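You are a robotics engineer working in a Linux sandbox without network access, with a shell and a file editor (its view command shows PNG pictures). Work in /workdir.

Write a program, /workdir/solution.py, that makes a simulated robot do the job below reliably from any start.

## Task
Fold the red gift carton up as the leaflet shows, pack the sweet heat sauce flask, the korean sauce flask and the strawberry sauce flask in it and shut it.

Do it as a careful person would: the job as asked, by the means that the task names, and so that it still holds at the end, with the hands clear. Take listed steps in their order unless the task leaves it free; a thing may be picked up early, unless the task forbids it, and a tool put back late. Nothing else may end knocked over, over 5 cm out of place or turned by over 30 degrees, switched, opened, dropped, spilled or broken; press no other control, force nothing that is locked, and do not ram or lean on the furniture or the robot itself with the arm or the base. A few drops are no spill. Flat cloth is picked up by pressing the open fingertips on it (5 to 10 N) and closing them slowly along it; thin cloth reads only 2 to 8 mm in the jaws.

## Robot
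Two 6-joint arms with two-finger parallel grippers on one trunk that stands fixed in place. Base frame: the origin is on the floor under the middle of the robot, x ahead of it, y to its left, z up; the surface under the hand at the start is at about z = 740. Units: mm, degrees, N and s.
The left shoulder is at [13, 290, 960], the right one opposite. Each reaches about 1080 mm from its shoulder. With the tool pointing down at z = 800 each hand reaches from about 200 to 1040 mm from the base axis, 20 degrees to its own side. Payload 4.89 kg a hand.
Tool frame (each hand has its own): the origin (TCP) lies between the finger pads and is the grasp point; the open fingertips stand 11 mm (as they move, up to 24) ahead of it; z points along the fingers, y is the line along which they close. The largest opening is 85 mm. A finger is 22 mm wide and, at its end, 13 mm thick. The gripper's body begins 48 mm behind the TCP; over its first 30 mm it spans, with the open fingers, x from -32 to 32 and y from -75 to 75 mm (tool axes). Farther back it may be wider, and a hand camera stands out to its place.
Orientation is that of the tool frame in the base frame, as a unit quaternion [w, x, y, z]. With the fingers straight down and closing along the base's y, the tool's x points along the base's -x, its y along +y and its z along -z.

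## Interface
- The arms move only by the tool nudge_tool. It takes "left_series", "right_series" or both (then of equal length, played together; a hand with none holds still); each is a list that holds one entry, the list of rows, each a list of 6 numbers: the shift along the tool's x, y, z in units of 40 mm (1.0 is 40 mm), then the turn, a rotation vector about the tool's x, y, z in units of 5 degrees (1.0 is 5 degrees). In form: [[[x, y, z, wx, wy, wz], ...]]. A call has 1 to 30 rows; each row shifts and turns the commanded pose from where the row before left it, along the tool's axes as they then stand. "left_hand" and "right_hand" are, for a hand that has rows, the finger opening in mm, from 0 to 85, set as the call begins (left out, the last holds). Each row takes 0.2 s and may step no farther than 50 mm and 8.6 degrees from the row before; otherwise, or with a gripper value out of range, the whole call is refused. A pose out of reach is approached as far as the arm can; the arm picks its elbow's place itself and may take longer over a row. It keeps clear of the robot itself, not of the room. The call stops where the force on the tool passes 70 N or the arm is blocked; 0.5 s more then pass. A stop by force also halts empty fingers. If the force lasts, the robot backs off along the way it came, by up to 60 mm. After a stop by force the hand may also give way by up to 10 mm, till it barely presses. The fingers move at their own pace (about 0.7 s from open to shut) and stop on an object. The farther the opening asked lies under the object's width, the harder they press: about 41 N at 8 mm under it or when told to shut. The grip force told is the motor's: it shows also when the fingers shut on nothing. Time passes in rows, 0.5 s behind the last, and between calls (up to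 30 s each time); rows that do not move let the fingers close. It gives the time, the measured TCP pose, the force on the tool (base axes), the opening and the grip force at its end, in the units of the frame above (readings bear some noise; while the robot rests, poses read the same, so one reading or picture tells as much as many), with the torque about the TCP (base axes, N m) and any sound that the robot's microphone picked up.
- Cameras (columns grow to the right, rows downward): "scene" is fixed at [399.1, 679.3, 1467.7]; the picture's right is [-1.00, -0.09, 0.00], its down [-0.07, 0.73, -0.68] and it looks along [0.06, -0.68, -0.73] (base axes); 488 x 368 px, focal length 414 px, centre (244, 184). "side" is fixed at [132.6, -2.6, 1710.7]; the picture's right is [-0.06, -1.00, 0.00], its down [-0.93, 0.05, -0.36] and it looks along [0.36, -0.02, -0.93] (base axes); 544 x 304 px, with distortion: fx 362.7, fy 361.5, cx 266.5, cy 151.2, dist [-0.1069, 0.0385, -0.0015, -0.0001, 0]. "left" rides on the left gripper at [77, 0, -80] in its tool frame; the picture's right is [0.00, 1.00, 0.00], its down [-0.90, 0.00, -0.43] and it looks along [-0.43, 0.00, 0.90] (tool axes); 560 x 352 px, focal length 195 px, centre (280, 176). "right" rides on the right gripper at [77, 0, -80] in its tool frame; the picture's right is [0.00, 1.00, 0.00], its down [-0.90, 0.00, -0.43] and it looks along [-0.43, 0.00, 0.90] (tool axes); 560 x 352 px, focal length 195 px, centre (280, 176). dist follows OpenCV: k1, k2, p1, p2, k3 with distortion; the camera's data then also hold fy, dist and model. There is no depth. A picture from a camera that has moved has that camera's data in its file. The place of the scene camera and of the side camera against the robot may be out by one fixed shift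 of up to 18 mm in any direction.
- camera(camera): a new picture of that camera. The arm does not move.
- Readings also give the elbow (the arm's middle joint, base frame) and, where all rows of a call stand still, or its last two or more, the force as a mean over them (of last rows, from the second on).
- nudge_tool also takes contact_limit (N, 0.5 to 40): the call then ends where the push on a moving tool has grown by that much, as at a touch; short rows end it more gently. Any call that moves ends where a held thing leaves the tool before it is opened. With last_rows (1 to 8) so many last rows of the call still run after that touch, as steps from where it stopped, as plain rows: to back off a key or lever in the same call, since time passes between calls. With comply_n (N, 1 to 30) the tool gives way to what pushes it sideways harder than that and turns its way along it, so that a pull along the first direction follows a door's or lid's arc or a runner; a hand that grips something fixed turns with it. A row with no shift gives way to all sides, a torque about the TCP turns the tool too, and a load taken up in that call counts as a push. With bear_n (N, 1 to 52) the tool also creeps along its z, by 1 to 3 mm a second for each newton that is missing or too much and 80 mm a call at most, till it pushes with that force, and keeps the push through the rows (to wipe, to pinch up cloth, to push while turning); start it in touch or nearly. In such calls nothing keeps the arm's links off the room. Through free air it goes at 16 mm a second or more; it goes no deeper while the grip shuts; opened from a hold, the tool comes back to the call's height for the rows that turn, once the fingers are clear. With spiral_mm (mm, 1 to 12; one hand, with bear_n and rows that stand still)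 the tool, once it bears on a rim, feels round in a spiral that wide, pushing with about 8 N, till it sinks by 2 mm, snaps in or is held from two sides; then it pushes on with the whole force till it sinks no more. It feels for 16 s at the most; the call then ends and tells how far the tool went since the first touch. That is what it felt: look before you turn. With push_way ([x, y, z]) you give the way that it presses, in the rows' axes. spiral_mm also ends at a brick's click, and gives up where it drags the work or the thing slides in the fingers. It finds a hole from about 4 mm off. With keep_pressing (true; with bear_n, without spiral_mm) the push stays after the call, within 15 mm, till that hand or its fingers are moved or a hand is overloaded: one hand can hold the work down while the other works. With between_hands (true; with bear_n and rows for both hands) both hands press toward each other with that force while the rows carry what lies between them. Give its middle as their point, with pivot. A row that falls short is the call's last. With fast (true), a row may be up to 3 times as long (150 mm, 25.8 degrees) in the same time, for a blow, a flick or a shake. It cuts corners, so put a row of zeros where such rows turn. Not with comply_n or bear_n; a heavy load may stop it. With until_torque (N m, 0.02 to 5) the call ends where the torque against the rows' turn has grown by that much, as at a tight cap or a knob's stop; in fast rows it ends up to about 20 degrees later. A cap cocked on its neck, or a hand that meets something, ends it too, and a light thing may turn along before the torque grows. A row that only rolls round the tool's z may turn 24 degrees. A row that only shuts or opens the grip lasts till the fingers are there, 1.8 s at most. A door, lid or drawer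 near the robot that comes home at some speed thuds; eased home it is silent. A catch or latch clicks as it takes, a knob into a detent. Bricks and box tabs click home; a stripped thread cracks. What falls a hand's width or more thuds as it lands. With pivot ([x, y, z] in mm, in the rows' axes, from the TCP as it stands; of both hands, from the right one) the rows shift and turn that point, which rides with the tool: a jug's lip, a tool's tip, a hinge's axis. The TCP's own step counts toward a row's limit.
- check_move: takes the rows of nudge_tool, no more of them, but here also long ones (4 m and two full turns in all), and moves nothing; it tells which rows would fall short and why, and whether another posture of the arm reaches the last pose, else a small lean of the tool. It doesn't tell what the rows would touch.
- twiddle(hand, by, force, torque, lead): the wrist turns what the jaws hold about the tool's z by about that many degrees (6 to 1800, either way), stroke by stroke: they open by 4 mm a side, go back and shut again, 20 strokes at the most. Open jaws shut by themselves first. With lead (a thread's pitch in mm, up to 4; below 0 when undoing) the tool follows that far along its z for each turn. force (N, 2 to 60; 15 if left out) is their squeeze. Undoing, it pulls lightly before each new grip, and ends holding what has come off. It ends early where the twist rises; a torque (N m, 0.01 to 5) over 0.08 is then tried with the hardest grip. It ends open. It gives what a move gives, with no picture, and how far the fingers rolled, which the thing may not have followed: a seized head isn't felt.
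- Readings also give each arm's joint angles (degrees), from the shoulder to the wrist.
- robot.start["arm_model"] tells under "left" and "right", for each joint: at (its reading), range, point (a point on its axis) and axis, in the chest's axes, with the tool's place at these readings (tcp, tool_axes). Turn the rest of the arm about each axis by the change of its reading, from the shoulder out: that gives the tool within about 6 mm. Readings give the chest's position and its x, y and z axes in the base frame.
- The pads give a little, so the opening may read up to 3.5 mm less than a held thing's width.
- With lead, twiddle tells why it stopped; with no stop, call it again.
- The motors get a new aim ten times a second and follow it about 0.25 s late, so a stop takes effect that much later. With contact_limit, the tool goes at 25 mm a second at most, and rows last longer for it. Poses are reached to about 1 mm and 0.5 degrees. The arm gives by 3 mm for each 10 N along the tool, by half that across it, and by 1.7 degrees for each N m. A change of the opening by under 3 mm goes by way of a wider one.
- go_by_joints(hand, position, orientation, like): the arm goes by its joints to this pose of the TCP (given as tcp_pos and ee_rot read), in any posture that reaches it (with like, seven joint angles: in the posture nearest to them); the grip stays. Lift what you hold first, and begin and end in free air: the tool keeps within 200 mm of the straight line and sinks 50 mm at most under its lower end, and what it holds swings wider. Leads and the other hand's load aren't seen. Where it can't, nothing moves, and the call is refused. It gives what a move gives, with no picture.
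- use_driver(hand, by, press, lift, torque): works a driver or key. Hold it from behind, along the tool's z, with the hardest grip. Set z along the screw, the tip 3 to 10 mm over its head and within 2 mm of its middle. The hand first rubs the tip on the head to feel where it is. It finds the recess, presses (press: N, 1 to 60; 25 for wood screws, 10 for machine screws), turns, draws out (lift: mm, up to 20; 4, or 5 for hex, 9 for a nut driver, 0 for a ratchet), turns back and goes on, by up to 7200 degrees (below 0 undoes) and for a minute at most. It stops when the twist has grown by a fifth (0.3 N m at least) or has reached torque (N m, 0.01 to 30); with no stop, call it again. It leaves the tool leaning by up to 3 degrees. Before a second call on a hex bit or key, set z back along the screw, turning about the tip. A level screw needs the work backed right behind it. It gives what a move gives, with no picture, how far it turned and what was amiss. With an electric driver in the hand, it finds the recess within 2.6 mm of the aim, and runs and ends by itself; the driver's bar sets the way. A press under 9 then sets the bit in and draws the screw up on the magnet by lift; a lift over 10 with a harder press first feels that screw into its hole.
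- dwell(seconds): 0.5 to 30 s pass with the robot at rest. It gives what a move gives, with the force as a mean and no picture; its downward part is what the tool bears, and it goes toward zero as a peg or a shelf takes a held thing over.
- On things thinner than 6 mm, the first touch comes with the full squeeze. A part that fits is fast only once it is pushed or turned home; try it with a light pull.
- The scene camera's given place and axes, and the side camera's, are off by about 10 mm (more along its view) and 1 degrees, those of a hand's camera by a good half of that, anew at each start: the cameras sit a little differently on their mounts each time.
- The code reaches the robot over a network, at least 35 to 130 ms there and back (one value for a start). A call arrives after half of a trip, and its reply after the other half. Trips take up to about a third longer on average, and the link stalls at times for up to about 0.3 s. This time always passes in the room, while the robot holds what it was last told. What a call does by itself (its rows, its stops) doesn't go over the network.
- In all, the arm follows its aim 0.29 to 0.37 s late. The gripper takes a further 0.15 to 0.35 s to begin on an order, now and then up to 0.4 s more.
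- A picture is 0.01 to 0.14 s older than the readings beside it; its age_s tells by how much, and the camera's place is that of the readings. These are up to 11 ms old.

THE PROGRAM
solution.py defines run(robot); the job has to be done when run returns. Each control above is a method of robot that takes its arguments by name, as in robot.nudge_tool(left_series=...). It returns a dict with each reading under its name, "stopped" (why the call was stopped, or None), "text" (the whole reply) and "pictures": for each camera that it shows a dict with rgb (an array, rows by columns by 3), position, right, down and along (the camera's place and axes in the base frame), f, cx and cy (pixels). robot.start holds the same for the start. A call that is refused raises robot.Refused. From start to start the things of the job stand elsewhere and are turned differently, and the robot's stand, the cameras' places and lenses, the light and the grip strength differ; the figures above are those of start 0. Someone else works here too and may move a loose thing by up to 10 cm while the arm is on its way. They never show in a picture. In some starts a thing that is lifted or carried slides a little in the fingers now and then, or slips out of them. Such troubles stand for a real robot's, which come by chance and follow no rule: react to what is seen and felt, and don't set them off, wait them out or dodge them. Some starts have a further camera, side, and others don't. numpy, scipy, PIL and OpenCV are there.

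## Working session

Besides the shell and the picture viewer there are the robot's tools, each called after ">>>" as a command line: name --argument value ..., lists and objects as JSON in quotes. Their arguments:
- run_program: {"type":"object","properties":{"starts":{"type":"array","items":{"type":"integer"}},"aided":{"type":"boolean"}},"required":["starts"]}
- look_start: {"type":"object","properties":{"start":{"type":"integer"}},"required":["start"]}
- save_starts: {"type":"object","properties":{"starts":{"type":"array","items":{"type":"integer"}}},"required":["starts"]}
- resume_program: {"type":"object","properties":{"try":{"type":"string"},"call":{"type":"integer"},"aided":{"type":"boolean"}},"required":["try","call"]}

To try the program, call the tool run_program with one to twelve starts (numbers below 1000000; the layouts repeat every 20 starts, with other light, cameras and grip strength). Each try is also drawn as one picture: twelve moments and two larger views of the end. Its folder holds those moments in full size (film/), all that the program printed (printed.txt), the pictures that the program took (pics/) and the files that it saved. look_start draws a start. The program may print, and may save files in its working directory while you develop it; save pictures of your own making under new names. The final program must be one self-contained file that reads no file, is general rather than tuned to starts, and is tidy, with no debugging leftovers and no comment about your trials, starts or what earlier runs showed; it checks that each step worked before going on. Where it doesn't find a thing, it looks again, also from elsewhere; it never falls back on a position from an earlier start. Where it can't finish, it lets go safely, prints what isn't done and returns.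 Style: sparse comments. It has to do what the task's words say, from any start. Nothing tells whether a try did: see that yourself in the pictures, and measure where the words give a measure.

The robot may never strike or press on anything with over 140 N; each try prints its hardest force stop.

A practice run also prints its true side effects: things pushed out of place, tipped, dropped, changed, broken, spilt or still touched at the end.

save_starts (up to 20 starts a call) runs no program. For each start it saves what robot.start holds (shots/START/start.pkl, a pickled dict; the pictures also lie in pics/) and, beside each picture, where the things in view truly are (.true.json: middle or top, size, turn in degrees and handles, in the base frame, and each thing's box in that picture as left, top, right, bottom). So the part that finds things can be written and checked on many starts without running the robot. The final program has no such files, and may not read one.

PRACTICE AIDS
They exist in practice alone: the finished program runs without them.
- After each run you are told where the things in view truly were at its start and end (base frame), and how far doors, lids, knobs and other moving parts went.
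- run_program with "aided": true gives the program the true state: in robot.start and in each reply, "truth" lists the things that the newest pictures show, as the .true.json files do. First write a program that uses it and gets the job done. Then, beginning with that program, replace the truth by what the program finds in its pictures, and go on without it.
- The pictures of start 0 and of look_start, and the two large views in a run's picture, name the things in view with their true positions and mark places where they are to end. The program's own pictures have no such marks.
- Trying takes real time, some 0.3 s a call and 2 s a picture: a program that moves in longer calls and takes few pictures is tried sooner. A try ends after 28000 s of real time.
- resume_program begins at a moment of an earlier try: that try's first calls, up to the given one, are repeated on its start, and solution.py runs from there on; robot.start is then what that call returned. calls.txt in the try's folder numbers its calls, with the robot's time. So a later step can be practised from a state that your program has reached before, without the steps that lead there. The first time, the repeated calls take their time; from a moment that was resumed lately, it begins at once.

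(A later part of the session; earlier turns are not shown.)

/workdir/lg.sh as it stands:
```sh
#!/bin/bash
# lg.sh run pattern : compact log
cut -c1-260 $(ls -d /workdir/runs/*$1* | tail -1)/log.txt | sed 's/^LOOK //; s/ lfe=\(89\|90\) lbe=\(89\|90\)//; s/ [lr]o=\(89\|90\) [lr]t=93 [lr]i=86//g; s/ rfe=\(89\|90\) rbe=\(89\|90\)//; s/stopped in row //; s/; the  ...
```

```bash
cd /workdir; for r in $(ls runs | grep '^05[345]'); do echo -n "${r:9} "; ./lg.sh $r | grep -m1 ' tuck:.* r \[' | cut -d' ' -f4-; done
```

```text
361 r [61.8 -0.4 36.8] F [0.2 -0.6 0.7] g 47.9 other [-2.3 -4.5 36.9]
362 r [62.3 0.5 35.7] F [0.2 -0.3 0.4] g 48.4 other [0.7 -7.5 38.6]
364 r [61.5 -0.2 35.7] F [0.5 0.8 0.9] g 47.8 other [-0.5 -7.9 39.3]
367 r [61.8 0. 35.9] F [0.4 0.5 1.1] g 49.0 other [0.7 -4.3 36.3]
370 r [62.2 -0.5 36.4] F [0.2 -0.2 1. ] g 48.4 other [0.3 -6.4 34.9]
375 r [62. -0. 36.2] F [0.4 -0. 0.1] g 49.4 other [-2. -7. 37.9]
378 r [61.6 -0.6 36.9] F [0.8 1. 1.8] g 48.3 other [-1. -4.8 34.3]
379 r [62.6 -0.1 36.3] F [0.6 1.4 0.3] g 48.5 other [-0.2 -3.6 34.5]
381 r [62.8 -0.6 36.7] F [0.2 1.1 1.7] g 48.0 other [-0.9 -2.2 35.2]
383 r [62.3 -0.1 36.8] F [0.8 0.1 1.7] g 48.5 other [-0.3 -5.7 36.2]
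386 r [61.9 -0.5 36.6] F [0.9 -1. 1.7] g 47.8 other [-0.3 -5.5 35.4]
387 r [61.4 -0.3 36.9] F [0.5 0.1 1. ] g 48.8 other [1.4 -4. 35.9]
389 r [62. -0.2 37.2] F [-0.2 0. 0.6] g 48.2 other [-2.4 -5.8 35. ]
392 r [62.1 -0.3 36.1] F [0.5 0.8 1.1] g 48.6 other [-1.4 -4.6 36.2]
395 r [61.7 0.3 34.8] F [0.2 0.1 2.1] g 48.0 other [-3.3 -4.5 37.3]
398 r [62.3 0. 35.7] F [-0.2 -0.8 1.4] g 48.2 other [-1.6 -3.3 35.9]
400 r [61.9 -0.3 37.1] F [0.2 -0.1 0.7] g 48.7 other [0.1 -6.5 38.8]
401 r [61.9 -0.3 37. ] F [0.8 0.7 1.7] g 47.9 other [-0.2 -4.1 37.4]
402 r [62.3 0.2 36.5] F [1.2 0. 0.9] g 48.5 other [-0.5 -5.8 37.4]
403 r [61.6 -0.7 37.2] F [0.7 0.9 0.7] g 48.9 other [-4.9 -4.2 36.3]
404 r [61.6 -0.2 36.2] F [0.5 0.9 1.7] g 49.0 other [0.8 -3.8 37.5]
405 r [62. 0.1 36.2] F [1.4 0.6 0.7] g 48.4 other [-1.3 -6.2 35.1]
406 r [61.5 0.6 36.2] F [0.2 -0.2 2.1] g 48.0 other [-0.5 -3.2 38. ]
407 r [62.4 0.1 36. ] F [-0.3 -0.7 0.6] g 48.1 other [-2.2 -3.8 36.7]
408 r [61.8 -0.1 37.1] F [0.3 0.6 1.8] g 48.6 other [-2.6 -5.9 38.2]
409 r [62.2 -0.2 37.2] F [1.4 0.8 2.5] g 48.3 other [-1.7 -2.8 36.6]
410 r [62.6 0. 36.1] F [0.7 0.5 0.2] g 48.0 other [-3.2 -3.6 38.1]
411 r [62.8 0.8 35.8] F [0.6 -0.8 0.4] g 48.7 other [-4.1 -4.9 35.6]
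```

```bash
cd /workdir; cmp solution.py old/v056/solution.py && echo same
```

```text
same
```

>>> run_program --starts '[420,422,424,425,426,428,429,431,1532,7739,52344,90815]'

```text
start 420: the program ran to its end; ended at 738 s after 417 calls; force stops 1, the hardest at 70 N; side effects: none; picture: runs/057_start420/film.png
truly, at the start (base frame, mm): red gift carton middle [472.0, 133.0, 741.0], turned -77.0 degrees; sweet heat sauce flask middle [569.0, -274.0, 752.0], turned 79.0 degrees; red gift carton inside top [475.0, 133.0, 743.0], turned -77.0 degrees; korean sauce flask middle [490.0, -254.0, 752.0], turned 72.0 degrees; strawberry sauce flask middle [410.0, -233.0, 752.0], turned 78.0 degrees; red gift carton back wall middle [556.0, 152.0, 741.0], turned to -0.0 degrees (shut 90.0, open 0.0); red gift carton right back ear middle [578.0, 52.0, 741.0], turned to 0.0 degrees (shut 90.0, open 0.0); red gift carton lid middle [640.0, 172.0, 741.0], turned to -0.0 degrees (shut 90.0, open 0.0); red gift carton right outer wall middle [499.0, 17.0, 741.0], turned to 0.0 degrees (shut 90.0, open 0.0); red gift carton right lid wing middle [661.0, 76.0, 741.0], turned to 0.0 degrees (shut 90.0, open 0.0); red gift carton left back ear middle [532.0, 252.0, 741.0], turned to 0.0 degrees (shut 90.0, open 0.0); red gift carton right wall top middle [507.0, -21.0, 741.0], turned to -0.0 degrees (shut 90.0, open 0.0); red gift carton front wall middle [387.0, 113.0, 741.0], turned to -0.0 degrees (shut 90.0, open 0.0); red gift carton left lid wing middle [617.0, 267.0, 741.0], turned to 0.0 degrees (shut 90.0, open 0.0); red gift carton left outer wall middle [445.0, 248.0, 741.0], turned to 0.0 degrees (shut 90.0, open 0.0); red gift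 carton right front ear middle [412.0, 13.0, 741.0], turned to -0.0 degrees (shut 90.0, open 0.0)
truly, at the end (base frame, mm): red gift carton middle [529.0, 237.0, 741.0], turned -88.0 degrees; sweet heat sauce flask middle [527.0, 236.0, 751.0], turned 90.0 degrees; red gift carton inside top [533.0, 237.0, 743.0], turned -88.0 degrees; korean sauce flask middle [525.0, 235.0, 768.0], turned 93.0 degrees; strawberry sauce flask middle [528.0, 235.0, 785.0], turned 91.0 degrees; red gift carton right wall top middle [531.0, 157.0, 812.0], turned to 91.3 degrees (shut 90.0, open 0.0); red gift carton left wall top middle [527.0, 317.0, 813.0], turned to 90.1 degrees (shut 90.0, open 0.0); red gift carton right outer wall middle [531.0, 154.0, 777.0], turned to 89.6 degrees (shut 90.0, open 0.0); red gift carton right lid wing middle [533.0, 167.0, 784.0], turned to 94.9 degrees (shut 90.0, open 0.0); red gift carton left outer wall middle [527.0, 321.0, 777.0], turned to 89.6 degrees (shut 90.0, open 0.0); red gift carton left lid wing middle [529.0, 306.0, 784.0], turned to 96.7 degrees (shut 90.0, open 0.0); red gift carton right front ear middle [499.0, 156.0, 777.0], turned to 89.4 degrees (shut 90.0, open 0.0); red gift carton right inner wall middle [531.0, 161.0, 778.0], turned to 88.2 degrees (shut 90.0, open 0.0); red gift carton left front ear middle [495.0, 316.0, 777.0], turned to 89.4 degrees (shut 90.0, open 0.0); red gift carton left inner wall middle [527.0, 314.0, 778.0], turned to 89.3 degrees (shut 90.0, open 0.0); red gift carton right back ear middle [559.0, 158.0, 775.0], turned to 89.5 degrees (shut 90.0, open 0.0)
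truly, parts that move: red gift carton back wall turns from 90 (shut) to 0 (open) degrees: -0 at the start, -0.1 to 166 on the way, 84.1 at the end; red gift carton right back ear turns from 90 (shut) to 0 (open) degrees: 0 at the start, -78.7 to 149.4 on the way, 89.5 at the end; red gift carton lid turns from 90 (shut) to 0 (open) degrees: -0 at the start, -87.3 to 91.6 on the way, 91.5 at the end; red gift carton right outer wall turns from 90 (shut) to 0 (open) degrees: 0 at the start, -1.6 to 92.8 on the way, 89.6 at the end; red gift carton right lid wing turns from 90 (shut) to 0 (open) degrees: 0 at the start, 0 to 167.1 on the way, 94.9 at the end; red gift carton left back ear turns from 90 (shut) to 0 (open) degrees: 0 at the start, -78.7 to 147.6 on the way, 89.8 at the end; red gift carton right wall top turns from 90 (shut) to 0 (open) degrees: -0 at the start, -0 to 93.8 on the way, 91.3 at the end; red gift carton front wall turns from 90 (shut) to 0 (open) degrees: -0 at the start, -0 to 165.8 on the way, 84.9 at the end
The carton is folded, packed and shut.

start 422: the program ran to its end; ended at 712 s after 425 calls; force stops 0; side effects: none; picture: runs/057_start422/film.png
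truly, at the start (base frame, mm): red gift carton middle [500.0, 128.0, 741.0], turned -65.0 degrees; sweet heat sauce flask middle [395.0, -262.0, 752.0], turned -83.0 degrees; red gift carton inside top [504.0, 130.0, 743.0], turned -65.0 degrees; korean sauce flask middle [476.0, -256.0, 752.0], turned -90.0 degrees; strawberry sauce flask middle [558.0, -250.0, 752.0], turned -84.0 degrees; red gift carton back wall middle [579.0, 164.0, 741.0], turned to -0.0 degrees (shut 90.0, open 0.0); red gift carton right back ear middle [621.0, 70.0, 741.0], turned to 0.0 degrees (shut 90.0, open 0.0); red gift carton right outer wall middle [550.0, 20.0, 741.0], turned to 0.0 degrees (shut 90.0, open 0.0); red gift carton left back ear middle [535.0, 257.0, 741.0], turned to 0.0 degrees (shut 90.0, open 0.0); red gift carton front wall middle [421.0, 92.0, 741.0], turned to -0.0 degrees (shut 90.0, open 0.0); red gift carton lid middle [657.0, 200.0, 741.0], turned to -0.0 degrees (shut 90.0, open 0.0); red gift carton left outer wall middle [451.0, 236.0, 741.0], turned to 0.0 degrees (shut 90.0, open 0.0); red gift carton right wall top middle [566.0, -15.0, 741.0], turned to -0.0 degrees (shut 90.0, open 0.0); red gift carton right lid wing middle [697.0, 110.0, 741.0], turned to 0.0 degrees (shut 90.0, open 0.0); gift carton leaflet middle [768.0, -208.0, 873.0], turned -95.0 degrees; red gift carton right front ear middle [465.0, -1.0, 741.0], turned to -0.0 degrees (shut 90.0, open 0.0)
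truly, at the end (base frame, mm): red gift carton middle [538.0, 236.0, 741.0], turned -86.0 degrees; sweet heat sauce flask middle [536.0, 232.0, 751.0], turned -87.0 degrees; red gift carton inside top [542.0, 236.0, 743.0], turned -86.0 degrees; korean sauce flask middle [529.0, 235.0, 768.0], turned -88.0 degrees; strawberry sauce flask middle [536.0, 233.0, 785.0], turned -86.0 degrees; red gift carton right wall top middle [543.0, 156.0, 812.0], turned to 91.7 degrees (shut 90.0, open 0.0); red gift carton left wall top middle [533.0, 316.0, 812.0], turned to 91.6 degrees (shut 90.0, open 0.0); red gift carton right outer wall middle [543.0, 152.0, 777.0], turned to 89.6 degrees (shut 90.0, open 0.0); red gift carton right lid wing middle [545.0, 166.0, 784.0], turned to 94.3 degrees (shut 90.0, open 0.0); red gift carton left outer wall middle [533.0, 319.0, 777.0], turned to 89.6 degrees (shut 90.0, open 0.0); red gift carton left lid wing middle [536.0, 306.0, 784.0], turned to 94.5 degrees (shut 90.0, open 0.0); red gift carton right inner wall middle [543.0, 159.0, 778.0], turned to 87.7 degrees (shut 90.0, open 0.0); red gift carton right front ear middle [513.0, 154.0, 776.0], turned to 89.4 degrees (shut 90.0, open 0.0); red gift carton left inner wall middle [533.0, 312.0, 778.0], turned to 87.8 degrees (shut 90.0, open 0.0); red gift carton left front ear middle [503.0, 314.0, 776.0], turned to 89.4 degrees (shut 90.0, open 0.0); red gift carton left back ear middle [561.0, 317.0, 775.0], turned to 89.5 degrees (shut 90.0, open 0.0)
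truly, parts that move: red gift carton back wall turns from 90 (shut) to 0 (open) degrees: -0 at the start, -0 to 166.1 on the way, 84.2 at the end; red gift carton right back ear turns from 90 (shut) to 0 (open) degrees: 0 at the start, -78.8 to 145.5 on the way, 89.5 at the end; red gift carton right outer wall turns from 90 (shut) to 0 (open) degrees: 0 at the start, -3.8 to 93.7 on the way, 89.6 at the end; red gift carton left back ear turns from 90 (shut) to 0 (open) degrees: 0 at the start, -78.8 to 147.4 on the way, 89.5 at the end; red gift carton front wall turns from 90 (shut) to 0 (open) degrees: -0 at the start, -0 to 166 on the way, 88 at the end; red gift carton lid turns from 90 (shut) to 0 (open) degrees: -0 at the start, -86.3 to 91.6 on the way, 91.5 at the end; red gift carton left outer wall turns from 90 (shut) to 0 (open) degrees: 0 at the start, -0.2 to 90.4 on the way, 89.6 at the end; red gift carton right wall top turns from 90 (shut) to 0 (open) degrees: -0 at the start, -0 to 94.7 on the way, 91.7 at the end
The carton is folded, packed and shut.

start 424: the program ran to its end; ended at 742 s after 422 calls; force stops 0; side effects: none; picture: runs/057_start424/film.png
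truly, at the start (base frame, mm): red gift carton middle [505.0, 191.0, 741.0], turned -86.0 degrees; sweet heat sauce flask middle [334.0, -119.0, 752.0], turned -178.0 degrees; red gift carton inside top [509.0, 191.0, 743.0], turned -86.0 degrees; korean sauce flask middle [332.0, -201.0, 752.0], turned 175.0 degrees; strawberry sauce flask middle [330.0, -283.0, 752.0], turned -179.0 degrees; gift carton leaflet middle [692.0, -199.0, 873.0], turned -81.0 degrees; red gift carton left back ear middle [583.0, 300.0, 741.0], turned to 0.0 degrees (shut 90.0, open 0.0); red gift carton back wall middle [592.0, 197.0, 741.0], turned to -0.0 degrees (shut 90.0, open 0.0); red gift carton left outer wall middle [497.0, 310.0, 741.0], turned to 0.0 degrees (shut 90.0, open 0.0); red gift carton left lid wing middle [669.0, 301.0, 741.0], turned to 0.0 degrees (shut 90.0, open 0.0); red gift carton lid middle [677.0, 203.0, 741.0], turned to -0.0 degrees (shut 90.0, open 0.0); red gift carton left wall top middle [494.0, 349.0, 741.0], turned to -0.0 degrees (shut 90.0, open 0.0); red gift carton left inner wall middle [491.0, 386.0, 741.0], turned to -0.0 degrees (shut 90.0, open 0.0); red gift carton right back ear middle [598.0, 95.0, 741.0], turned to 0.0 degrees (shut 90.0, open 0.0); red gift carton left front ear middle [413.0, 288.0, 741.0], turned to -0.0 degrees (shut 90.0, open 0.0); red gift carton front wall middle [419.0, 185.0, 741.0], turned to -0.0 degrees (shut 90.0, open 0.0)
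truly, at the end (base frame, mm): red gift carton middle [528.0, 239.0, 741.0], turned -90.0 degrees; sweet heat sauce flask middle [523.0, 232.0, 751.0], turned -91.0 degrees; red gift carton inside top [532.0, 239.0, 743.0], turned -90.0 degrees; korean sauce flask middle [523.0, 233.0, 768.0], turned -89.0 degrees; strawberry sauce flask middle [524.0, 233.0, 785.0], turned -89.0 degrees; red gift carton right wall top middle [529.0, 159.0, 812.0], turned to 91.9 degrees (shut 90.0, open 0.0); red gift carton left wall top middle [528.0, 319.0, 812.0], turned to 90.7 degrees (shut 90.0, open 0.0); red gift carton right outer wall middle [529.0, 155.0, 777.0], turned to 89.6 degrees (shut 90.0, open 0.0); red gift carton right lid wing middle [531.0, 169.0, 784.0], turned to 95.7 degrees (shut 90.0, open 0.0); red gift carton left outer wall middle [528.0, 322.0, 777.0], turned to 89.6 degrees (shut 90.0, open 0.0); red gift carton left lid wing middle [530.0, 309.0, 784.0], turned to 94.4 degrees (shut 90.0, open 0.0); red gift carton right front ear middle [498.0, 159.0, 777.0], turned to 89.4 degrees (shut 90.0, open 0.0); red gift carton right inner wall middle [529.0, 162.0, 778.0], turned to 87.6 degrees (shut 90.0, open 0.0); red gift carton left inner wall middle [528.0, 315.0, 778.0], turned to 88.7 degrees (shut 90.0, open 0.0); red gift carton left front ear middle [497.0, 319.0, 777.0], turned to 89.4 degrees (shut 90.0, open 0.0); red gift carton right back ear middle [557.0, 159.0, 775.0], turned to 89.5 degrees (shut 90.0, open 0.0)
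truly, parts that move: red gift carton left back ear turns from 90 (shut) to 0 (open) degrees: 0 at the start, -78.8 to 147.7 on the way, 89.7 at the end; red gift carton back wall turns from 90 (shut) to 0 (open) degrees: -0 at the start, -0 to 166 on the way, 84.3 at the end; red gift carton left outer wall turns from 90 (shut) to 0 (open) degrees: 0 at the start, -0.2 to 90.4 on the way, 89.6 at the end; red gift carton left lid wing turns from 90 (shut) to 0 (open) degrees: 0 at the start, 0 to 166.4 on the way, 94.4 at the end; red gift carton lid turns from 90 (shut) to 0 (open) degrees: -0 at the start, -86.7 to 91.6 on the way, 91.5 at the end; red gift carton left wall top turns from 90 (shut) to 0 (open) degrees: -0 at the start, -0 to 94.1 on the way, 90.7 at the end; red gift carton left inner wall turns from 90 (shut) to 0 (open) degrees: -0 at the start, -0.1 to 134.6 on the way, 88.7 at the end; red gift carton right back ear turns from 90 (shut) to 0 (open) degrees: 0 at the start, -78.8 to 148.8 on the way, 89.5 at the end
The carton is folded, packed and shut.

start 425: the program ran to its end; ended at 718 s after 433 calls; force stops 0; side effects: none; picture: runs/057_start425/film.png
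truly, at the start (base frame, mm): red gift carton middle [364.0, 150.0, 741.0], turned -72.0 degrees; sweet heat sauce flask middle [462.0, -314.0, 752.0], turned 17.0 degrees; red gift carton inside top [368.0, 151.0, 743.0], turned -72.0 degrees; korean sauce flask middle [442.0, -235.0, 752.0], turned 10.0 degrees; strawberry sauce flask middle [422.0, -155.0, 752.0], turned 16.0 degrees; red gift carton lid middle [528.0, 203.0, 741.0], turned to -0.0 degrees (shut 90.0, open 0.0); red gift carton tuck flap middle [606.0, 229.0, 741.0], turned to -0.0 degrees (shut 90.0, open 0.0); red gift carton right lid wing middle [558.0, 110.0, 741.0], turned to 0.0 degrees (shut 90.0, open 0.0); red gift carton left lid wing middle [497.0, 296.0, 741.0], turned to 0.0 degrees (shut 90.0, open 0.0); red gift carton back wall middle [447.0, 177.0, 741.0], turned to -0.0 degrees (shut 90.0, open 0.0); red gift carton right back ear middle [477.0, 79.0, 741.0], turned to 0.0 degrees (shut 90.0, open 0.0); red gift carton left back ear middle [414.0, 274.0, 741.0], turned to 0.0 degrees (shut 90.0, open 0.0); red gift carton right outer wall middle [401.0, 37.0, 741.0], turned to 0.0 degrees (shut 90.0, open 0.0); red gift carton left outer wall middle [327.0, 263.0, 741.0], turned to 0.0 degrees (shut 90.0, open 0.0); red gift carton right wall top middle [413.0, 0.0, 741.0], turned to -0.0 degrees (shut 90.0, open 0.0); red gift carton left wall top middle [315.0, 300.0, 741.0], turned to -0.0 degrees (shut 90.0, open 0.0)
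truly, at the end (base frame, mm): red gift carton middle [533.0, 234.0, 741.0], turned -87.0 degrees; sweet heat sauce flask middle [534.0, 234.0, 751.0], turned 97.0 degrees; red gift carton inside top [537.0, 235.0, 743.0], turned -87.0 degrees; korean sauce flask middle [527.0, 234.0, 768.0], turned 93.0 degrees; strawberry sauce flask middle [532.0, 234.0, 785.0], turned 93.0 degrees; red gift carton left wall top middle [529.0, 315.0, 812.0], turned to 91.1 degrees (shut 90.0, open 0.0); red gift carton right wall top middle [538.0, 154.0, 812.0], turned to 91.5 degrees (shut 90.0, open 0.0); red gift carton left lid wing middle [532.0, 305.0, 784.0], turned to 92.7 degrees (shut 90.0, open 0.0); red gift carton left outer wall middle [529.0, 318.0, 777.0], turned to 89.6 degrees (shut 90.0, open 0.0); red gift carton right outer wall middle [538.0, 151.0, 777.0], turned to 89.6 degrees (shut 90.0, open 0.0); red gift carton right lid wing middle [540.0, 164.0, 784.0], turned to 93.7 degrees (shut 90.0, open 0.0); red gift carton left front ear middle [499.0, 313.0, 776.0], turned to 89.4 degrees (shut 90.0, open 0.0); red gift carton left inner wall middle [529.0, 311.0, 778.0], turned to 88.3 degrees (shut 90.0, open 0.0); red gift carton right inner wall middle [538.0, 158.0, 778.0], turned to 87.9 degrees (shut 90.0, open 0.0); red gift carton right front ear middle [508.0, 153.0, 776.0], turned to 89.4 degrees (shut 90.0, open 0.0); red gift carton left back ear middle [557.0, 316.0, 775.0], turned to 89.5 degrees (shut 90.0, open 0.0)
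truly, parts that move: red gift carton lid turns from 90 (shut) to 0 (open) degrees: -0 at the start, -87.3 to 91.6 on the way, 91.5 at the end; red gift carton tuck flap turns from 90 (shut) to 0 (open) degrees: -0 at the start, -17 to 117.1 on the way, 88.1 at the end; red gift carton right lid wing turns from 90 (shut) to 0 (open) degrees: 0 at the start, 0 to 165.5 on the way, 93.7 at the end; red gift carton left lid wing turns from 90 (shut) to 0 (open) degrees: 0 at the start, 0 to 167.4 on the way, 92.7 at the end; red gift carton back wall turns from 90 (shut) to 0 (open) degrees: -0 at the start, -0 to 166.2 on the way, 91.1 at the end; red gift carton right back ear turns from 90 (shut) to 0 (open) degrees: 0 at the start, -78.8 to 146 on the way, 89.5 at the end; red gift carton left back ear turns from 90 (shut) to 0 (open) degrees: 0 at the start, -78.8 to 154.2 on the way, 89.5 at the end; red gift carton right outer wall turns from 90 (shut) to 0 (open) degrees: 0 at the start, -5.5 to 92.5 on the way, 89.6 at the end
The carton is folded, packed and shut.

start 426: the program ran to its end; ended at 712 s after 422 calls; force stops 0; side effects: none; picture: runs/057_start426/film.png
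truly, at the start (base frame, mm): red gift carton middle [379.0, 310.0, 741.0], turned -115.0 degrees; sweet heat sauce flask middle [416.0, -50.0, 752.0], turned -82.0 degrees; red gift carton inside top [382.0, 309.0, 743.0], turned -115.0 degrees; korean sauce flask middle [497.0, -43.0, 752.0], turned -89.0 degrees; strawberry sauce flask middle [579.0, -37.0, 752.0], turned -83.0 degrees; red gift carton left back ear middle [499.0, 368.0, 741.0], turned to 0.0 degrees (shut 90.0, open 0.0); red gift carton left outer wall middle [429.0, 418.0, 741.0], turned to 0.0 degrees (shut 90.0, open 0.0); red gift carton left wall top middle [445.0, 454.0, 741.0], turned to -0.0 degrees (shut 90.0, open 0.0); red gift carton left lid wing middle [576.0, 327.0, 741.0], turned to 0.0 degrees (shut 90.0, open 0.0); red gift carton left inner wall middle [461.0, 488.0, 741.0], turned to -0.0 degrees (shut 90.0, open 0.0); red gift carton back wall middle [458.0, 274.0, 741.0], turned to -0.0 degrees (shut 90.0, open 0.0); red gift carton lid middle [535.0, 238.0, 741.0], turned to -0.0 degrees (shut 90.0, open 0.0); red gift carton left front ear middle [344.0, 439.0, 741.0], turned to -0.0 degrees (shut 90.0, open 0.0); gift carton leaflet middle [764.0, -52.0, 873.0], turned -85.0 degrees; cream flask tray middle [497.0, -41.0, 747.0], turned -85.0 degrees; red gift carton front wall middle [300.0, 347.0, 741.0], turned to -0.0 degrees (shut 90.0, open 0.0)
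truly, at the end (base frame, mm): red gift carton middle [533.0, 234.0, 741.0], turned -88.0 degrees; sweet heat sauce flask middle [528.0, 231.0, 751.0], turned -89.0 degrees; red gift carton inside top [537.0, 235.0, 743.0], turned -88.0 degrees; korean sauce flask middle [528.0, 231.0, 768.0], turned -89.0 degrees; strawberry sauce flask middle [531.0, 231.0, 785.0], turned -88.0 degrees; red gift carton left wall top middle [530.0, 315.0, 812.0], turned to 91.1 degrees (shut 90.0, open 0.0); red gift carton right wall top middle [535.0, 154.0, 812.0], turned to 92.0 degrees (shut 90.0, open 0.0); red gift carton left outer wall middle [530.0, 318.0, 777.0], turned to 89.6 degrees (shut 90.0, open 0.0); red gift carton left lid wing middle [533.0, 304.0, 784.0], turned to 94.6 degrees (shut 90.0, open 0.0); red gift carton right outer wall middle [535.0, 151.0, 777.0], turned to 89.6 degrees (shut 90.0, open 0.0); red gift carton left inner wall middle [530.0, 311.0, 778.0], turned to 88.3 degrees (shut 90.0, open 0.0); red gift carton right lid wing middle [537.0, 165.0, 784.0], turned to 94.6 degrees (shut 90.0, open 0.0); red gift carton left front ear middle [500.0, 314.0, 777.0], turned to 89.4 degrees (shut 90.0, open 0.0); red gift carton right inner wall middle [535.0, 158.0, 778.0], turned to 87.4 degrees (shut 90.0, open 0.0); red gift carton right front ear middle [504.0, 154.0, 777.0], turned to 89.4 degrees (shut 90.0, open 0.0); red gift carton left back ear middle [558.0, 315.0, 775.0], turned to 89.5 degrees (shut 90.0, open 0.0)
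truly, parts that move: red gift carton left back ear turns from 90 (shut) to 0 (open) degrees: 0 at the start, -78.8 to 147.5 on the way, 89.5 at the end; red gift carton left outer wall turns from 90 (shut) to 0 (open) degrees: 0 at the start, -0.2 to 90.5 on the way, 89.6 at the end; red gift carton left wall top turns from 90 (shut) to 0 (open) degrees: -0 at the start, -0.2 to 95 on the way, 91.1 at the end; red gift carton left lid wing turns from 90 (shut) to 0 (open) degrees: 0 at the start, 0 to 167.3 on the way, 94.6 at the end; red gift carton left inner wall turns from 90 (shut) to 0 (open) degrees: -0 at the start, -0.1 to 135.5 on the way, 88.3 at the end; red gift carton back wall turns from 90 (shut) to 0 (open) degrees: -0 at the start, -0 to 165.9 on the way, 91.1 at the end; red gift carton lid turns from 90 (shut) to 0 (open) degrees: -0 at the start, -86 to 91.6 on the way, 91.5 at the end; red gift carton left front ear turns from 90 (shut) to 0 (open) degrees: -0 at the start, -78.8 to 149.4 on the way, 89.4 at the end
The carton is folded, packed and shut.

start 428: the program ran to its end; ended at 710 s after 417 calls; force stops 0; side effects: none; picture: runs/057_start428/film.png
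truly, at the start (base frame, mm): red gift carton middle [375.0, 238.0, 741.0], turned -86.0 degrees; sweet heat sauce flask middle [503.0, -167.0, 752.0], turned 75.0 degrees; red gift carton inside top [379.0, 238.0, 743.0], turned -86.0 degrees; korean sauce flask middle [425.0, -142.0, 752.0], turned 68.0 degrees; strawberry sauce flask middle [347.0, -116.0, 752.0], turned 74.0 degrees; gift carton leaflet middle [779.0, -61.0, 873.0], turned -89.0 degrees; red gift carton tuck flap middle [628.0, 258.0, 741.0], turned to -0.0 degrees (shut 90.0, open 0.0); red gift carton lid middle [547.0, 251.0, 741.0], turned to -0.0 degrees (shut 90.0, open 0.0); red gift carton left lid wing middle [539.0, 349.0, 741.0], turned to 0.0 degrees (shut 90.0, open 0.0); red gift carton right lid wing middle [554.0, 154.0, 741.0], turned to 0.0 degrees (shut 90.0, open 0.0); red gift carton back wall middle [462.0, 245.0, 741.0], turned to -0.0 degrees (shut 90.0, open 0.0); red gift carton left back ear middle [452.0, 347.0, 741.0], turned to 0.0 degrees (shut 90.0, open 0.0); cream flask tray middle [424.0, -144.0, 747.0], turned 72.0 degrees; red gift carton right back ear middle [468.0, 142.0, 741.0], turned to 0.0 degrees (shut 90.0, open 0.0); red gift carton left outer wall middle [366.0, 357.0, 741.0], turned to 0.0 degrees (shut 90.0, open 0.0); red gift carton left wall top middle [363.0, 395.0, 741.0], turned to -0.0 degrees (shut 90.0, open 0.0)
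truly, at the end (base frame, mm): red gift carton middle [534.0, 238.0, 741.0], turned -89.0 degrees; sweet heat sauce flask middle [530.0, 237.0, 751.0], turned 91.0 degrees; red gift carton inside top [538.0, 238.0, 743.0], turned -89.0 degrees; korean sauce flask middle [528.0, 236.0, 768.0], turned 90.0 degrees; strawberry sauce flask middle [532.0, 235.0, 785.0], turned 91.0 degrees; red gift carton left wall top middle [533.0, 318.0, 812.0], turned to 90.7 degrees (shut 90.0, open 0.0); red gift carton right wall top middle [535.0, 157.0, 812.0], turned to 92.3 degrees (shut 90.0, open 0.0); red gift carton left outer wall middle [533.0, 321.0, 777.0], turned to 89.6 degrees (shut 90.0, open 0.0); red gift carton left lid wing middle [535.0, 308.0, 784.0], turned to 94.7 degrees (shut 90.0, open 0.0); red gift carton right outer wall middle [536.0, 154.0, 777.0], turned to 89.6 degrees (shut 90.0, open 0.0); red gift carton right lid wing middle [538.0, 168.0, 784.0], turned to 94.2 degrees (shut 90.0, open 0.0); red gift carton left front ear middle [501.0, 317.0, 778.0], turned to 89.4 degrees (shut 90.0, open 0.0); red gift carton left inner wall middle [533.0, 314.0, 778.0], turned to 88.7 degrees (shut 90.0, open 0.0); red gift carton right front ear middle [503.0, 157.0, 778.0], turned to 89.4 degrees (shut 90.0, open 0.0); red gift carton right inner wall middle [535.0, 161.0, 778.0], turned to 87.1 degrees (shut 90.0, open 0.0); red gift carton left back ear middle [561.0, 318.0, 775.0], turned to 89.5 degrees (shut 90.0, open 0.0)
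truly, parts that move: red gift carton tuck flap turns from 90 (shut) to 0 (open) degrees: -0 at the start, -17.5 to 113.4 on the way, 88 at the end; red gift carton lid turns from 90 (shut) to 0 (open) degrees: -0 at the start, -85.3 to 91.6 on the way, 91.5 at the end; red gift carton left lid wing turns from 90 (shut) to 0 (open) degrees: 0 at the start, 0 to 166.7 on the way, 94.7 at the end; red gift carton right lid wing turns from 90 (shut) to 0 (open) degrees: 0 at the start, 0 to 166.2 on the way, 94.2 at the end; red gift carton back wall turns from 90 (shut) to 0 (open) degrees: -0 at the start, -0 to 166 on the way, 91.1 at the end; red gift carton left back ear turns from 90 (shut) to 0 (open) degrees: 0 at the start, -78.8 to 148.1 on the way, 89.5 at the end; red gift carton right back ear turns from 90 (shut) to 0 (open) degrees: 0 at the start, -78.8 to 146 on the way, 89.5 at the end; red gift carton left outer wall turns from 90 (shut) to 0 (open) degrees: 0 at the start, -0.2 to 90.4 on the way, 89.6 at the end
The carton is folded, packed and shut.

start 429: the program ran to its end; ended at 752 s after 412 calls; force stops 0; side effects: none; picture: runs/057_start429/film.png
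truly, at the start (base frame, mm): red gift carton middle [538.0, 138.0, 741.0], turned -97.0 degrees; sweet heat sauce flask middle [468.0, -344.0, 752.0], turned -28.0 degrees; red gift carton inside top [542.0, 137.0, 743.0], turned -97.0 degrees; korean sauce flask middle [510.0, -274.0, 752.0], turned -35.0 degrees; strawberry sauce flask middle [553.0, -204.0, 752.0], turned -29.0 degrees; gift carton leaflet middle [858.0, -212.0, 873.0], turned -87.0 degrees; red gift carton back wall middle [624.0, 127.0, 741.0], turned to -0.0 degrees (shut 90.0, open 0.0); red gift carton right back ear middle [611.0, 26.0, 741.0], turned to 0.0 degrees (shut 90.0, open 0.0); red gift carton right outer wall middle [524.0, 20.0, 741.0], turned to 0.0 degrees (shut 90.0, open 0.0); red gift carton lid middle [709.0, 117.0, 741.0], turned to -0.0 degrees (shut 90.0, open 0.0); red gift carton left back ear middle [635.0, 230.0, 741.0], turned to 0.0 degrees (shut 90.0, open 0.0); red gift carton front wall middle [452.0, 148.0, 741.0], turned to -0.0 degrees (shut 90.0, open 0.0); red gift carton right lid wing middle [697.0, 20.0, 741.0], turned to 0.0 degrees (shut 90.0, open 0.0); red gift carton right wall top middle [519.0, -19.0, 741.0], turned to -0.0 degrees (shut 90.0, open 0.0); cream flask tray middle [508.0, -273.0, 747.0], turned -31.0 degrees; red gift carton left outer wall middle [552.0, 256.0, 741.0], turned to 0.0 degrees (shut 90.0, open 0.0)
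truly, at the end (base frame, mm): red gift carton middle [535.0, 235.0, 741.0], turned -87.0 degrees; sweet heat sauce flask middle [527.0, 233.0, 751.0], turned 93.0 degrees; red gift carton inside top [539.0, 235.0, 743.0], turned -87.0 degrees; korean sauce flask middle [529.0, 230.0, 768.0], turned 94.0 degrees; strawberry sauce flask middle [533.0, 232.0, 785.0], turned 93.0 degrees; red gift carton left wall top middle [531.0, 315.0, 813.0], turned to 90.3 degrees (shut 90.0, open 0.0); red gift carton right wall top middle [539.0, 155.0, 812.0], turned to 92.3 degrees (shut 90.0, open 0.0); red gift carton left outer wall middle [531.0, 319.0, 777.0], turned to 89.6 degrees (shut 90.0, open 0.0); red gift carton left lid wing middle [534.0, 305.0, 784.0], turned to 94.3 degrees (shut 90.0, open 0.0); red gift carton right outer wall middle [539.0, 152.0, 777.0], turned to 89.6 degrees (shut 90.0, open 0.0); red gift carton right lid wing middle [540.0, 165.0, 784.0], turned to 94.5 degrees (shut 90.0, open 0.0); red gift carton left front ear middle [499.0, 314.0, 778.0], turned to 89.4 degrees (shut 90.0, open 0.0); red gift carton right front ear middle [507.0, 154.0, 778.0], turned to 89.4 degrees (shut 90.0, open 0.0); red gift carton left inner wall middle [531.0, 311.0, 778.0], turned to 89.2 degrees (shut 90.0, open 0.0); red gift carton right inner wall middle [539.0, 159.0, 778.0], turned to 87.2 degrees (shut 90.0, open 0.0); red gift carton left back ear middle [559.0, 317.0, 775.0], turned to 89.5 degrees (shut 90.0, open 0.0)
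truly, parts that move: red gift carton back wall turns from 90 (shut) to 0 (open) degrees: -0 at the start, -0 to 166.1 on the way, 91.1 at the end; red gift carton right back ear turns from 90 (shut) to 0 (open) degrees: 0 at the start, -78.7 to 145.7 on the way, 89.5 at the end; red gift carton right outer wall turns from 90 (shut) to 0 (open) degrees: 0 at the start, -4.1 to 93.1 on the way, 89.6 at the end; red gift carton lid turns from 90 (shut) to 0 (open) degrees: -0 at the start, -87.3 to 91.6 on the way, 91.5 at the end; red gift carton left back ear turns from 90 (shut) to 0 (open) degrees: 0 at the start, -78.7 to 147.4 on the way, 89.5 at the end; red gift carton front wall turns from 90 (shut) to 0 (open) degrees: -0 at the start, -0 to 165.7 on the way, 84.3 at the end; red gift carton right lid wing turns from 90 (shut) to 0 (open) degrees: 0 at the start, 0 to 166.3 on the way, 94.5 at the end; red gift carton right wall top turns from 90 (shut) to 0 (open) degrees: -0 at the start, -0 to 94.8 on the way, 92.3 at the end
The carton is folded, packed and shut.

start 431: the program ran to its end; ended at 787 s after 458 calls; force stops 0; side effects: none; picture: runs/057_start431/film.png
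truly, at the start (base frame, mm): red gift carton middle [671.0, 186.0, 741.0], turned 1.0 degrees; sweet heat sauce flask middle [697.0, -207.0, 752.0], turned 63.0 degrees; red gift carton inside top [671.0, 190.0, 743.0], turned 1.0 degrees; korean sauce flask middle [626.0, -166.0, 752.0], turned 56.0 degrees; strawberry sauce flask middle [555.0, -125.0, 752.0], turned 62.0 degrees; cream flask tray middle [624.0, -168.0, 747.0], turned 60.0 degrees; red gift carton left lid wing middle [570.0, 355.0, 741.0], turned to 0.0 degrees (shut 90.0, open 0.0); red gift carton left back ear middle [567.0, 269.0, 741.0], turned to 0.0 degrees (shut 90.0, open 0.0); red gift carton lid middle [668.0, 358.0, 741.0], turned to -0.0 degrees (shut 90.0, open 0.0); red gift carton back wall middle [670.0, 273.0, 741.0], turned to -0.0 degrees (shut 90.0, open 0.0); red gift carton tuck flap middle [666.0, 440.0, 741.0], turned to -0.0 degrees (shut 90.0, open 0.0); red gift carton left outer wall middle [552.0, 183.0, 741.0], turned to 0.0 degrees (shut 90.0, open 0.0); red gift carton right lid wing middle [766.0, 359.0, 741.0], turned to 0.0 degrees (shut 90.0, open 0.0); red gift carton left wall top middle [513.0, 183.0, 741.0], turned to -0.0 degrees (shut 90.0, open 0.0); red gift carton right back ear middle [772.0, 273.0, 741.0], turned to 0.0 degrees (shut 90.0, open 0.0); red gift carton left inner wall middle [475.0, 182.0, 741.0], turned to -0.0 degrees (shut 90.0, open 0.0)
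truly, at the end (base frame, mm): red gift carton middle [535.0, 238.0, 741.0], turned -91.0 degrees; sweet heat sauce flask middle [532.0, 235.0, 751.0], turned 91.0 degrees; red gift carton inside top [539.0, 238.0, 743.0], turned -91.0 degrees; korean sauce flask middle [529.0, 236.0, 768.0], turned 91.0 degrees; strawberry sauce flask middle [534.0, 237.0, 785.0], turned 89.0 degrees; red gift carton left wall top middle [536.0, 318.0, 813.0], turned to 88.9 degrees (shut 90.0, open 0.0); red gift carton right wall top middle [534.0, 158.0, 813.0], turned to 89.3 degrees (shut 90.0, open 0.0); red gift carton left outer wall middle [536.0, 322.0, 777.0], turned to 89.6 degrees (shut 90.0, open 0.0); red gift carton left lid wing middle [538.0, 308.0, 784.0], turned to 94.9 degrees (shut 90.0, open 0.0); red gift carton right outer wall middle [534.0, 154.0, 777.0], turned to 89.6 degrees (shut 90.0, open 0.0); red gift carton right lid wing middle [536.0, 169.0, 784.0], turned to 95.9 degrees (shut 90.0, open 0.0); red gift carton left front ear middle [504.0, 319.0, 778.0], turned to 89.4 degrees (shut 90.0, open 0.0); red gift carton left inner wall middle [536.0, 314.0, 778.0], turned to 90.5 degrees (shut 90.0, open 0.0); red gift carton right front ear middle [502.0, 158.0, 778.0], turned to 89.4 degrees (shut 90.0, open 0.0); red gift carton right inner wall middle [534.0, 162.0, 778.0], turned to 90.2 degrees (shut 90.0, open 0.0); red gift carton left back ear middle [564.0, 318.0, 775.0], turned to 89.5 degrees (shut 90.0, open 0.0)
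truly, parts that move: red gift carton left lid wing turns from 90 (shut) to 0 (open) degrees: 0 at the start, 0 to 167.3 on the way, 94.9 at the end; red gift carton left back ear turns from 90 (shut) to 0 (open) degrees: 0 at the start, -78.7 to 147.7 on the way, 89.5 at the end; red gift carton lid turns from 90 (shut) to 0 (open) degrees: -0 at the start, -87.7 to 91.6 on the way, 91.5 at the end; red gift carton back wall turns from 90 (shut) to 0 (open) degrees: -0 at the start, -0 to 166.2 on the way, 91.1 at the end; red gift carton tuck flap turns from 90 (shut) to 0 (open) degrees: -0 at the start, -16.2 to 112.6 on the way, 88 at the end; red gift carton left outer wall turns from 90 (shut) to 0 (open) degrees: 0 at the start, -0.2 to 90.4 on the way, 89.6 at the end; red gift carton right lid wing turns from 90 (shut) to 0 (open) degrees: 0 at the start, 0 to 169.1 on the way, 95.9 at the end; red gift carton left wall top turns from 90 (shut) to 0 (open) degrees: -0 at the start, -0 to 91.5 on the way, 88.9 at the end
The carton is folded, packed and shut.

start 1532: the program ran to its end; ended at 721 s after 425 calls; force stops 0; side effects: none; picture: runs/057_start1532/film.png
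truly, at the start (base frame, mm): red gift carton middle [439.0, 84.0, 741.0], turned -8.0 degrees; sweet heat sauce flask middle [411.0, -204.0, 752.0], turned -175.0 degrees; red gift carton inside top [440.0, 88.0, 743.0], turned -8.0 degrees; korean sauce flask middle [413.0, -286.0, 752.0], turned 178.0 degrees; strawberry sauce flask middle [416.0, -368.0, 752.0], turned -176.0 degrees; red gift carton right back ear middle [553.0, 154.0, 741.0], turned to 0.0 degrees (shut 90.0, open 0.0); red gift carton right lid wing middle [560.0, 240.0, 741.0], turned to 0.0 degrees (shut 90.0, open 0.0); red gift carton right wall top middle [595.0, 62.0, 741.0], turned to -0.0 degrees (shut 90.0, open 0.0); red gift carton right inner wall middle [633.0, 57.0, 741.0], turned to -0.0 degrees (shut 90.0, open 0.0); red gift carton right outer wall middle [557.0, 67.0, 741.0], turned to 0.0 degrees (shut 90.0, open 0.0); red gift carton back wall middle [451.0, 170.0, 741.0], turned to -0.0 degrees (shut 90.0, open 0.0); red gift carton lid middle [463.0, 255.0, 741.0], turned to -0.0 degrees (shut 90.0, open 0.0); red gift carton right front ear middle [529.0, -15.0, 741.0], turned to -0.0 degrees (shut 90.0, open 0.0); red gift carton tuck flap middle [475.0, 335.0, 741.0], turned to -0.0 degrees (shut 90.0, open 0.0); red gift carton front wall middle [427.0, -2.0, 741.0], turned to -0.0 degrees (shut 90.0, open 0.0); cream flask tray middle [416.0, -286.0, 747.0], turned -178.0 degrees
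truly, at the end (base frame, mm): red gift carton middle [530.0, 238.0, 741.0], turned -87.0 degrees; sweet heat sauce flask middle [524.0, 233.0, 751.0], turned -89.0 degrees; red gift carton inside top [534.0, 238.0, 743.0], turned -87.0 degrees; korean sauce flask middle [526.0, 236.0, 768.0], turned -88.0 degrees; strawberry sauce flask middle [528.0, 235.0, 785.0], turned -87.0 degrees; red gift carton left wall top middle [525.0, 318.0, 812.0], turned to 91.0 degrees (shut 90.0, open 0.0); red gift carton right wall top middle [534.0, 158.0, 812.0], turned to 91.8 degrees (shut 90.0, open 0.0); red gift carton left outer wall middle [525.0, 321.0, 777.0], turned to 89.6 degrees (shut 90.0, open 0.0); red gift carton left lid wing middle [528.0, 308.0, 784.0], turned to 94.7 degrees (shut 90.0, open 0.0); red gift carton left front ear middle [493.0, 316.0, 778.0], turned to 89.4 degrees (shut 90.0, open 0.0); red gift carton left inner wall middle [525.0, 314.0, 778.0], turned to 88.5 degrees (shut 90.0, open 0.0); red gift carton right lid wing middle [536.0, 167.0, 784.0], turned to 92.8 degrees (shut 90.0, open 0.0); red gift carton right outer wall middle [535.0, 154.0, 777.0], turned to 89.6 degrees (shut 90.0, open 0.0); red gift carton left back ear middle [553.0, 319.0, 775.0], turned to 89.5 degrees (shut 90.0, open 0.0); red gift carton right front ear middle [502.0, 156.0, 778.0], turned to 89.4 degrees (shut 90.0, open 0.0); red gift carton right inner wall middle [534.0, 161.0, 778.0], turned to 87.6 degrees (shut 90.0, open 0.0)
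truly, parts that move: red gift carton right back ear turns from 90 (shut) to 0 (open) degrees: 0 at the start, -78.8 to 153.1 on the way, 89.5 at the end; red gift carton right lid wing turns from 90 (shut) to 0 (open) degrees: 0 at the start, 0 to 163.5 on the way, 92.8 at the end; red gift carton right wall top turns from 90 (shut) to 0 (open) degrees: -0 at the start, -0 to 94.8 on the way, 91.8 at the end; red gift carton right inner wall turns from 90 (shut) to 0 (open) degrees: -0 at the start, -0 to 135.5 on the way, 87.6 at the end; red gift carton right outer wall turns from 90 (shut) to 0 (open) degrees: 0 at the start, -5.4 to 93.8 on the way, 89.6 at the end; red gift carton back wall turns from 90 (shut) to 0 (open) degrees: -0 at the start, -0 to 166.3 on the way, 91.1 at the end; red gift carton lid turns from 90 (shut) to 0 (open) degrees: -0 at the start, -91.2 to 91.6 on the way, 91.5 at the end; red gift carton right front ear turns from 90 (shut) to 0 (open) degrees: -0 at the start, -78.7 to 149.2 on the way, 89.4 at the end
The carton is folded, packed and shut.

start 7739: the program ran to its end; ended at 707 s after 416 calls; force stops 0; side effects: none; picture: runs/057_start7739/film.png
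truly, at the start (base frame, mm): red gift carton middle [464.0, 153.0, 741.0], turned -31.0 degrees; sweet heat sauce flask middle [646.0, -111.0, 752.0], turned 97.0 degrees; red gift carton inside top [466.0, 157.0, 743.0], turned -31.0 degrees; korean sauce flask middle [565.0, -116.0, 752.0], turned 90.0 degrees; strawberry sauce flask middle [483.0, -122.0, 752.0], turned 96.0 degrees; cream flask tray middle [565.0, -119.0, 747.0], turned 94.0 degrees; red gift carton lid middle [551.0, 302.0, 741.0], turned to -0.0 degrees (shut 90.0, open 0.0); red gift carton back wall middle [508.0, 228.0, 741.0], turned to -0.0 degrees (shut 90.0, open 0.0); gift carton leaflet middle [824.0, -151.0, 873.0], turned -92.0 degrees; red gift carton tuck flap middle [593.0, 372.0, 741.0], turned to -0.0 degrees (shut 90.0, open 0.0); red gift carton left lid wing middle [467.0, 351.0, 741.0], turned to 0.0 degrees (shut 90.0, open 0.0); red gift carton right lid wing middle [635.0, 251.0, 741.0], turned to 0.0 degrees (shut 90.0, open 0.0); red gift carton left back ear middle [419.0, 279.0, 741.0], turned to 0.0 degrees (shut 90.0, open 0.0); red gift carton right back ear middle [596.0, 175.0, 741.0], turned to 0.0 degrees (shut 90.0, open 0.0); red gift carton left outer wall middle [361.0, 214.0, 741.0], turned to -0.0 degrees (shut 90.0, open 0.0); red gift carton right outer wall middle [566.0, 93.0, 741.0], turned to 0.0 degrees (shut 90.0, open 0.0)
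truly, at the end (base frame, mm): red gift carton middle [531.0, 238.0, 741.0], turned -86.0 degrees; sweet heat sauce flask middle [532.0, 235.0, 751.0], turned 94.0 degrees; red gift carton inside top [535.0, 238.0, 743.0], turned -86.0 degrees; korean sauce flask middle [529.0, 236.0, 768.0], turned 94.0 degrees; strawberry sauce flask middle [530.0, 238.0, 785.0], turned 94.0 degrees; red gift carton left wall top middle [525.0, 318.0, 812.0], turned to 90.5 degrees (shut 90.0, open 0.0); red gift carton right wall top middle [537.0, 158.0, 812.0], turned to 92.3 degrees (shut 90.0, open 0.0); red gift carton left outer wall middle [525.0, 321.0, 777.0], turned to 89.6 degrees (shut 90.0, open 0.0); red gift carton left lid wing middle [528.0, 308.0, 784.0], turned to 95.0 degrees (shut 90.0, open 0.0); red gift carton left front ear middle [494.0, 316.0, 777.0], turned to 89.4 degrees (shut 90.0, open 0.0); red gift carton left inner wall middle [526.0, 314.0, 778.0], turned to 88.9 degrees (shut 90.0, open 0.0); red gift carton right outer wall middle [537.0, 155.0, 777.0], turned to 89.6 degrees (shut 90.0, open 0.0); red gift carton right lid wing middle [538.0, 168.0, 784.0], turned to 94.3 degrees (shut 90.0, open 0.0); red gift carton right front ear middle [506.0, 156.0, 777.0], turned to 89.4 degrees (shut 90.0, open 0.0); red gift carton right inner wall middle [537.0, 162.0, 778.0], turned to 87.1 degrees (shut 90.0, open 0.0); red gift carton left back ear middle [553.0, 320.0, 775.0], turned to 89.5 degrees (shut 90.0, open 0.0)
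truly, parts that move: red gift carton lid turns from 90 (shut) to 0 (open) degrees: -0 at the start, -87 to 91.6 on the way, 91.5 at the end; red gift carton back wall turns from 90 (shut) to 0 (open) degrees: -0 at the start, -0.1 to 166.1 on the way, 91.1 at the end; red gift carton tuck flap turns from 90 (shut) to 0 (open) degrees: -0 at the start, -18 to 114.3 on the way, 88 at the end; red gift carton left lid wing turns from 90 (shut) to 0 (open) degrees: 0 at the start, 0 to 167.5 on the way, 95 at the end; red gift carton right lid wing turns from 90 (shut) to 0 (open) degrees: 0 at the start, 0 to 166.3 on the way, 94.3 at the end; red gift carton left back ear turns from 90 (shut) to 0 (open) degrees: 0 at the start, -78.8 to 151.2 on the way, 89.5 at the end; red gift carton right back ear turns from 90 (shut) to 0 (open) degrees: 0 at the start, -78.8 to 146.1 on the way, 89.5 at the end; red gift carton left outer wall turns from 90 (shut) to 0 (open) degrees: -0 at the start, -0.2 to 90.4 on the way, 89.6 at the end
The carton is folded, packed and shut.

start 52344: the program ran to its end; ended at 719 s after 423 calls; force stops 0; side effects: none; picture: runs/057_start52344/film.png
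truly, at the start (base frame, mm): red gift carton middle [505.0, 191.0, 741.0], turned -86.0 degrees; sweet heat sauce flask middle [334.0, -119.0, 752.0], turned -178.0 degrees; red gift carton inside top [509.0, 191.0, 743.0], turned -86.0 degrees; korean sauce flask middle [332.0, -201.0, 752.0], turned 175.0 degrees; strawberry sauce flask middle [330.0, -283.0, 752.0], turned -179.0 degrees; gift carton leaflet middle [692.0, -199.0, 873.0], turned -81.0 degrees; red gift carton left lid wing middle [669.0, 301.0, 741.0], turned to 0.0 degrees (shut 90.0, open 0.0); red gift carton left back ear middle [583.0, 300.0, 741.0], turned to 0.0 degrees (shut 90.0, open 0.0); red gift carton back wall middle [592.0, 197.0, 741.0], turned to -0.0 degrees (shut 90.0, open 0.0); red gift carton lid middle [677.0, 203.0, 741.0], turned to -0.0 degrees (shut 90.0, open 0.0); red gift carton left outer wall middle [497.0, 310.0, 741.0], turned to 0.0 degrees (shut 90.0, open 0.0); red gift carton left wall top middle [494.0, 349.0, 741.0], turned to -0.0 degrees (shut 90.0, open 0.0); red gift carton tuck flap middle [758.0, 209.0, 741.0], turned to -0.0 degrees (shut 90.0, open 0.0); red gift carton left inner wall middle [491.0, 386.0, 741.0], turned to -0.0 degrees (shut 90.0, open 0.0); red gift carton right lid wing middle [683.0, 105.0, 741.0], turned to 0.0 degrees (shut 90.0, open 0.0); red gift carton right back ear middle [598.0, 95.0, 741.0], turned to 0.0 degrees (shut 90.0, open 0.0)
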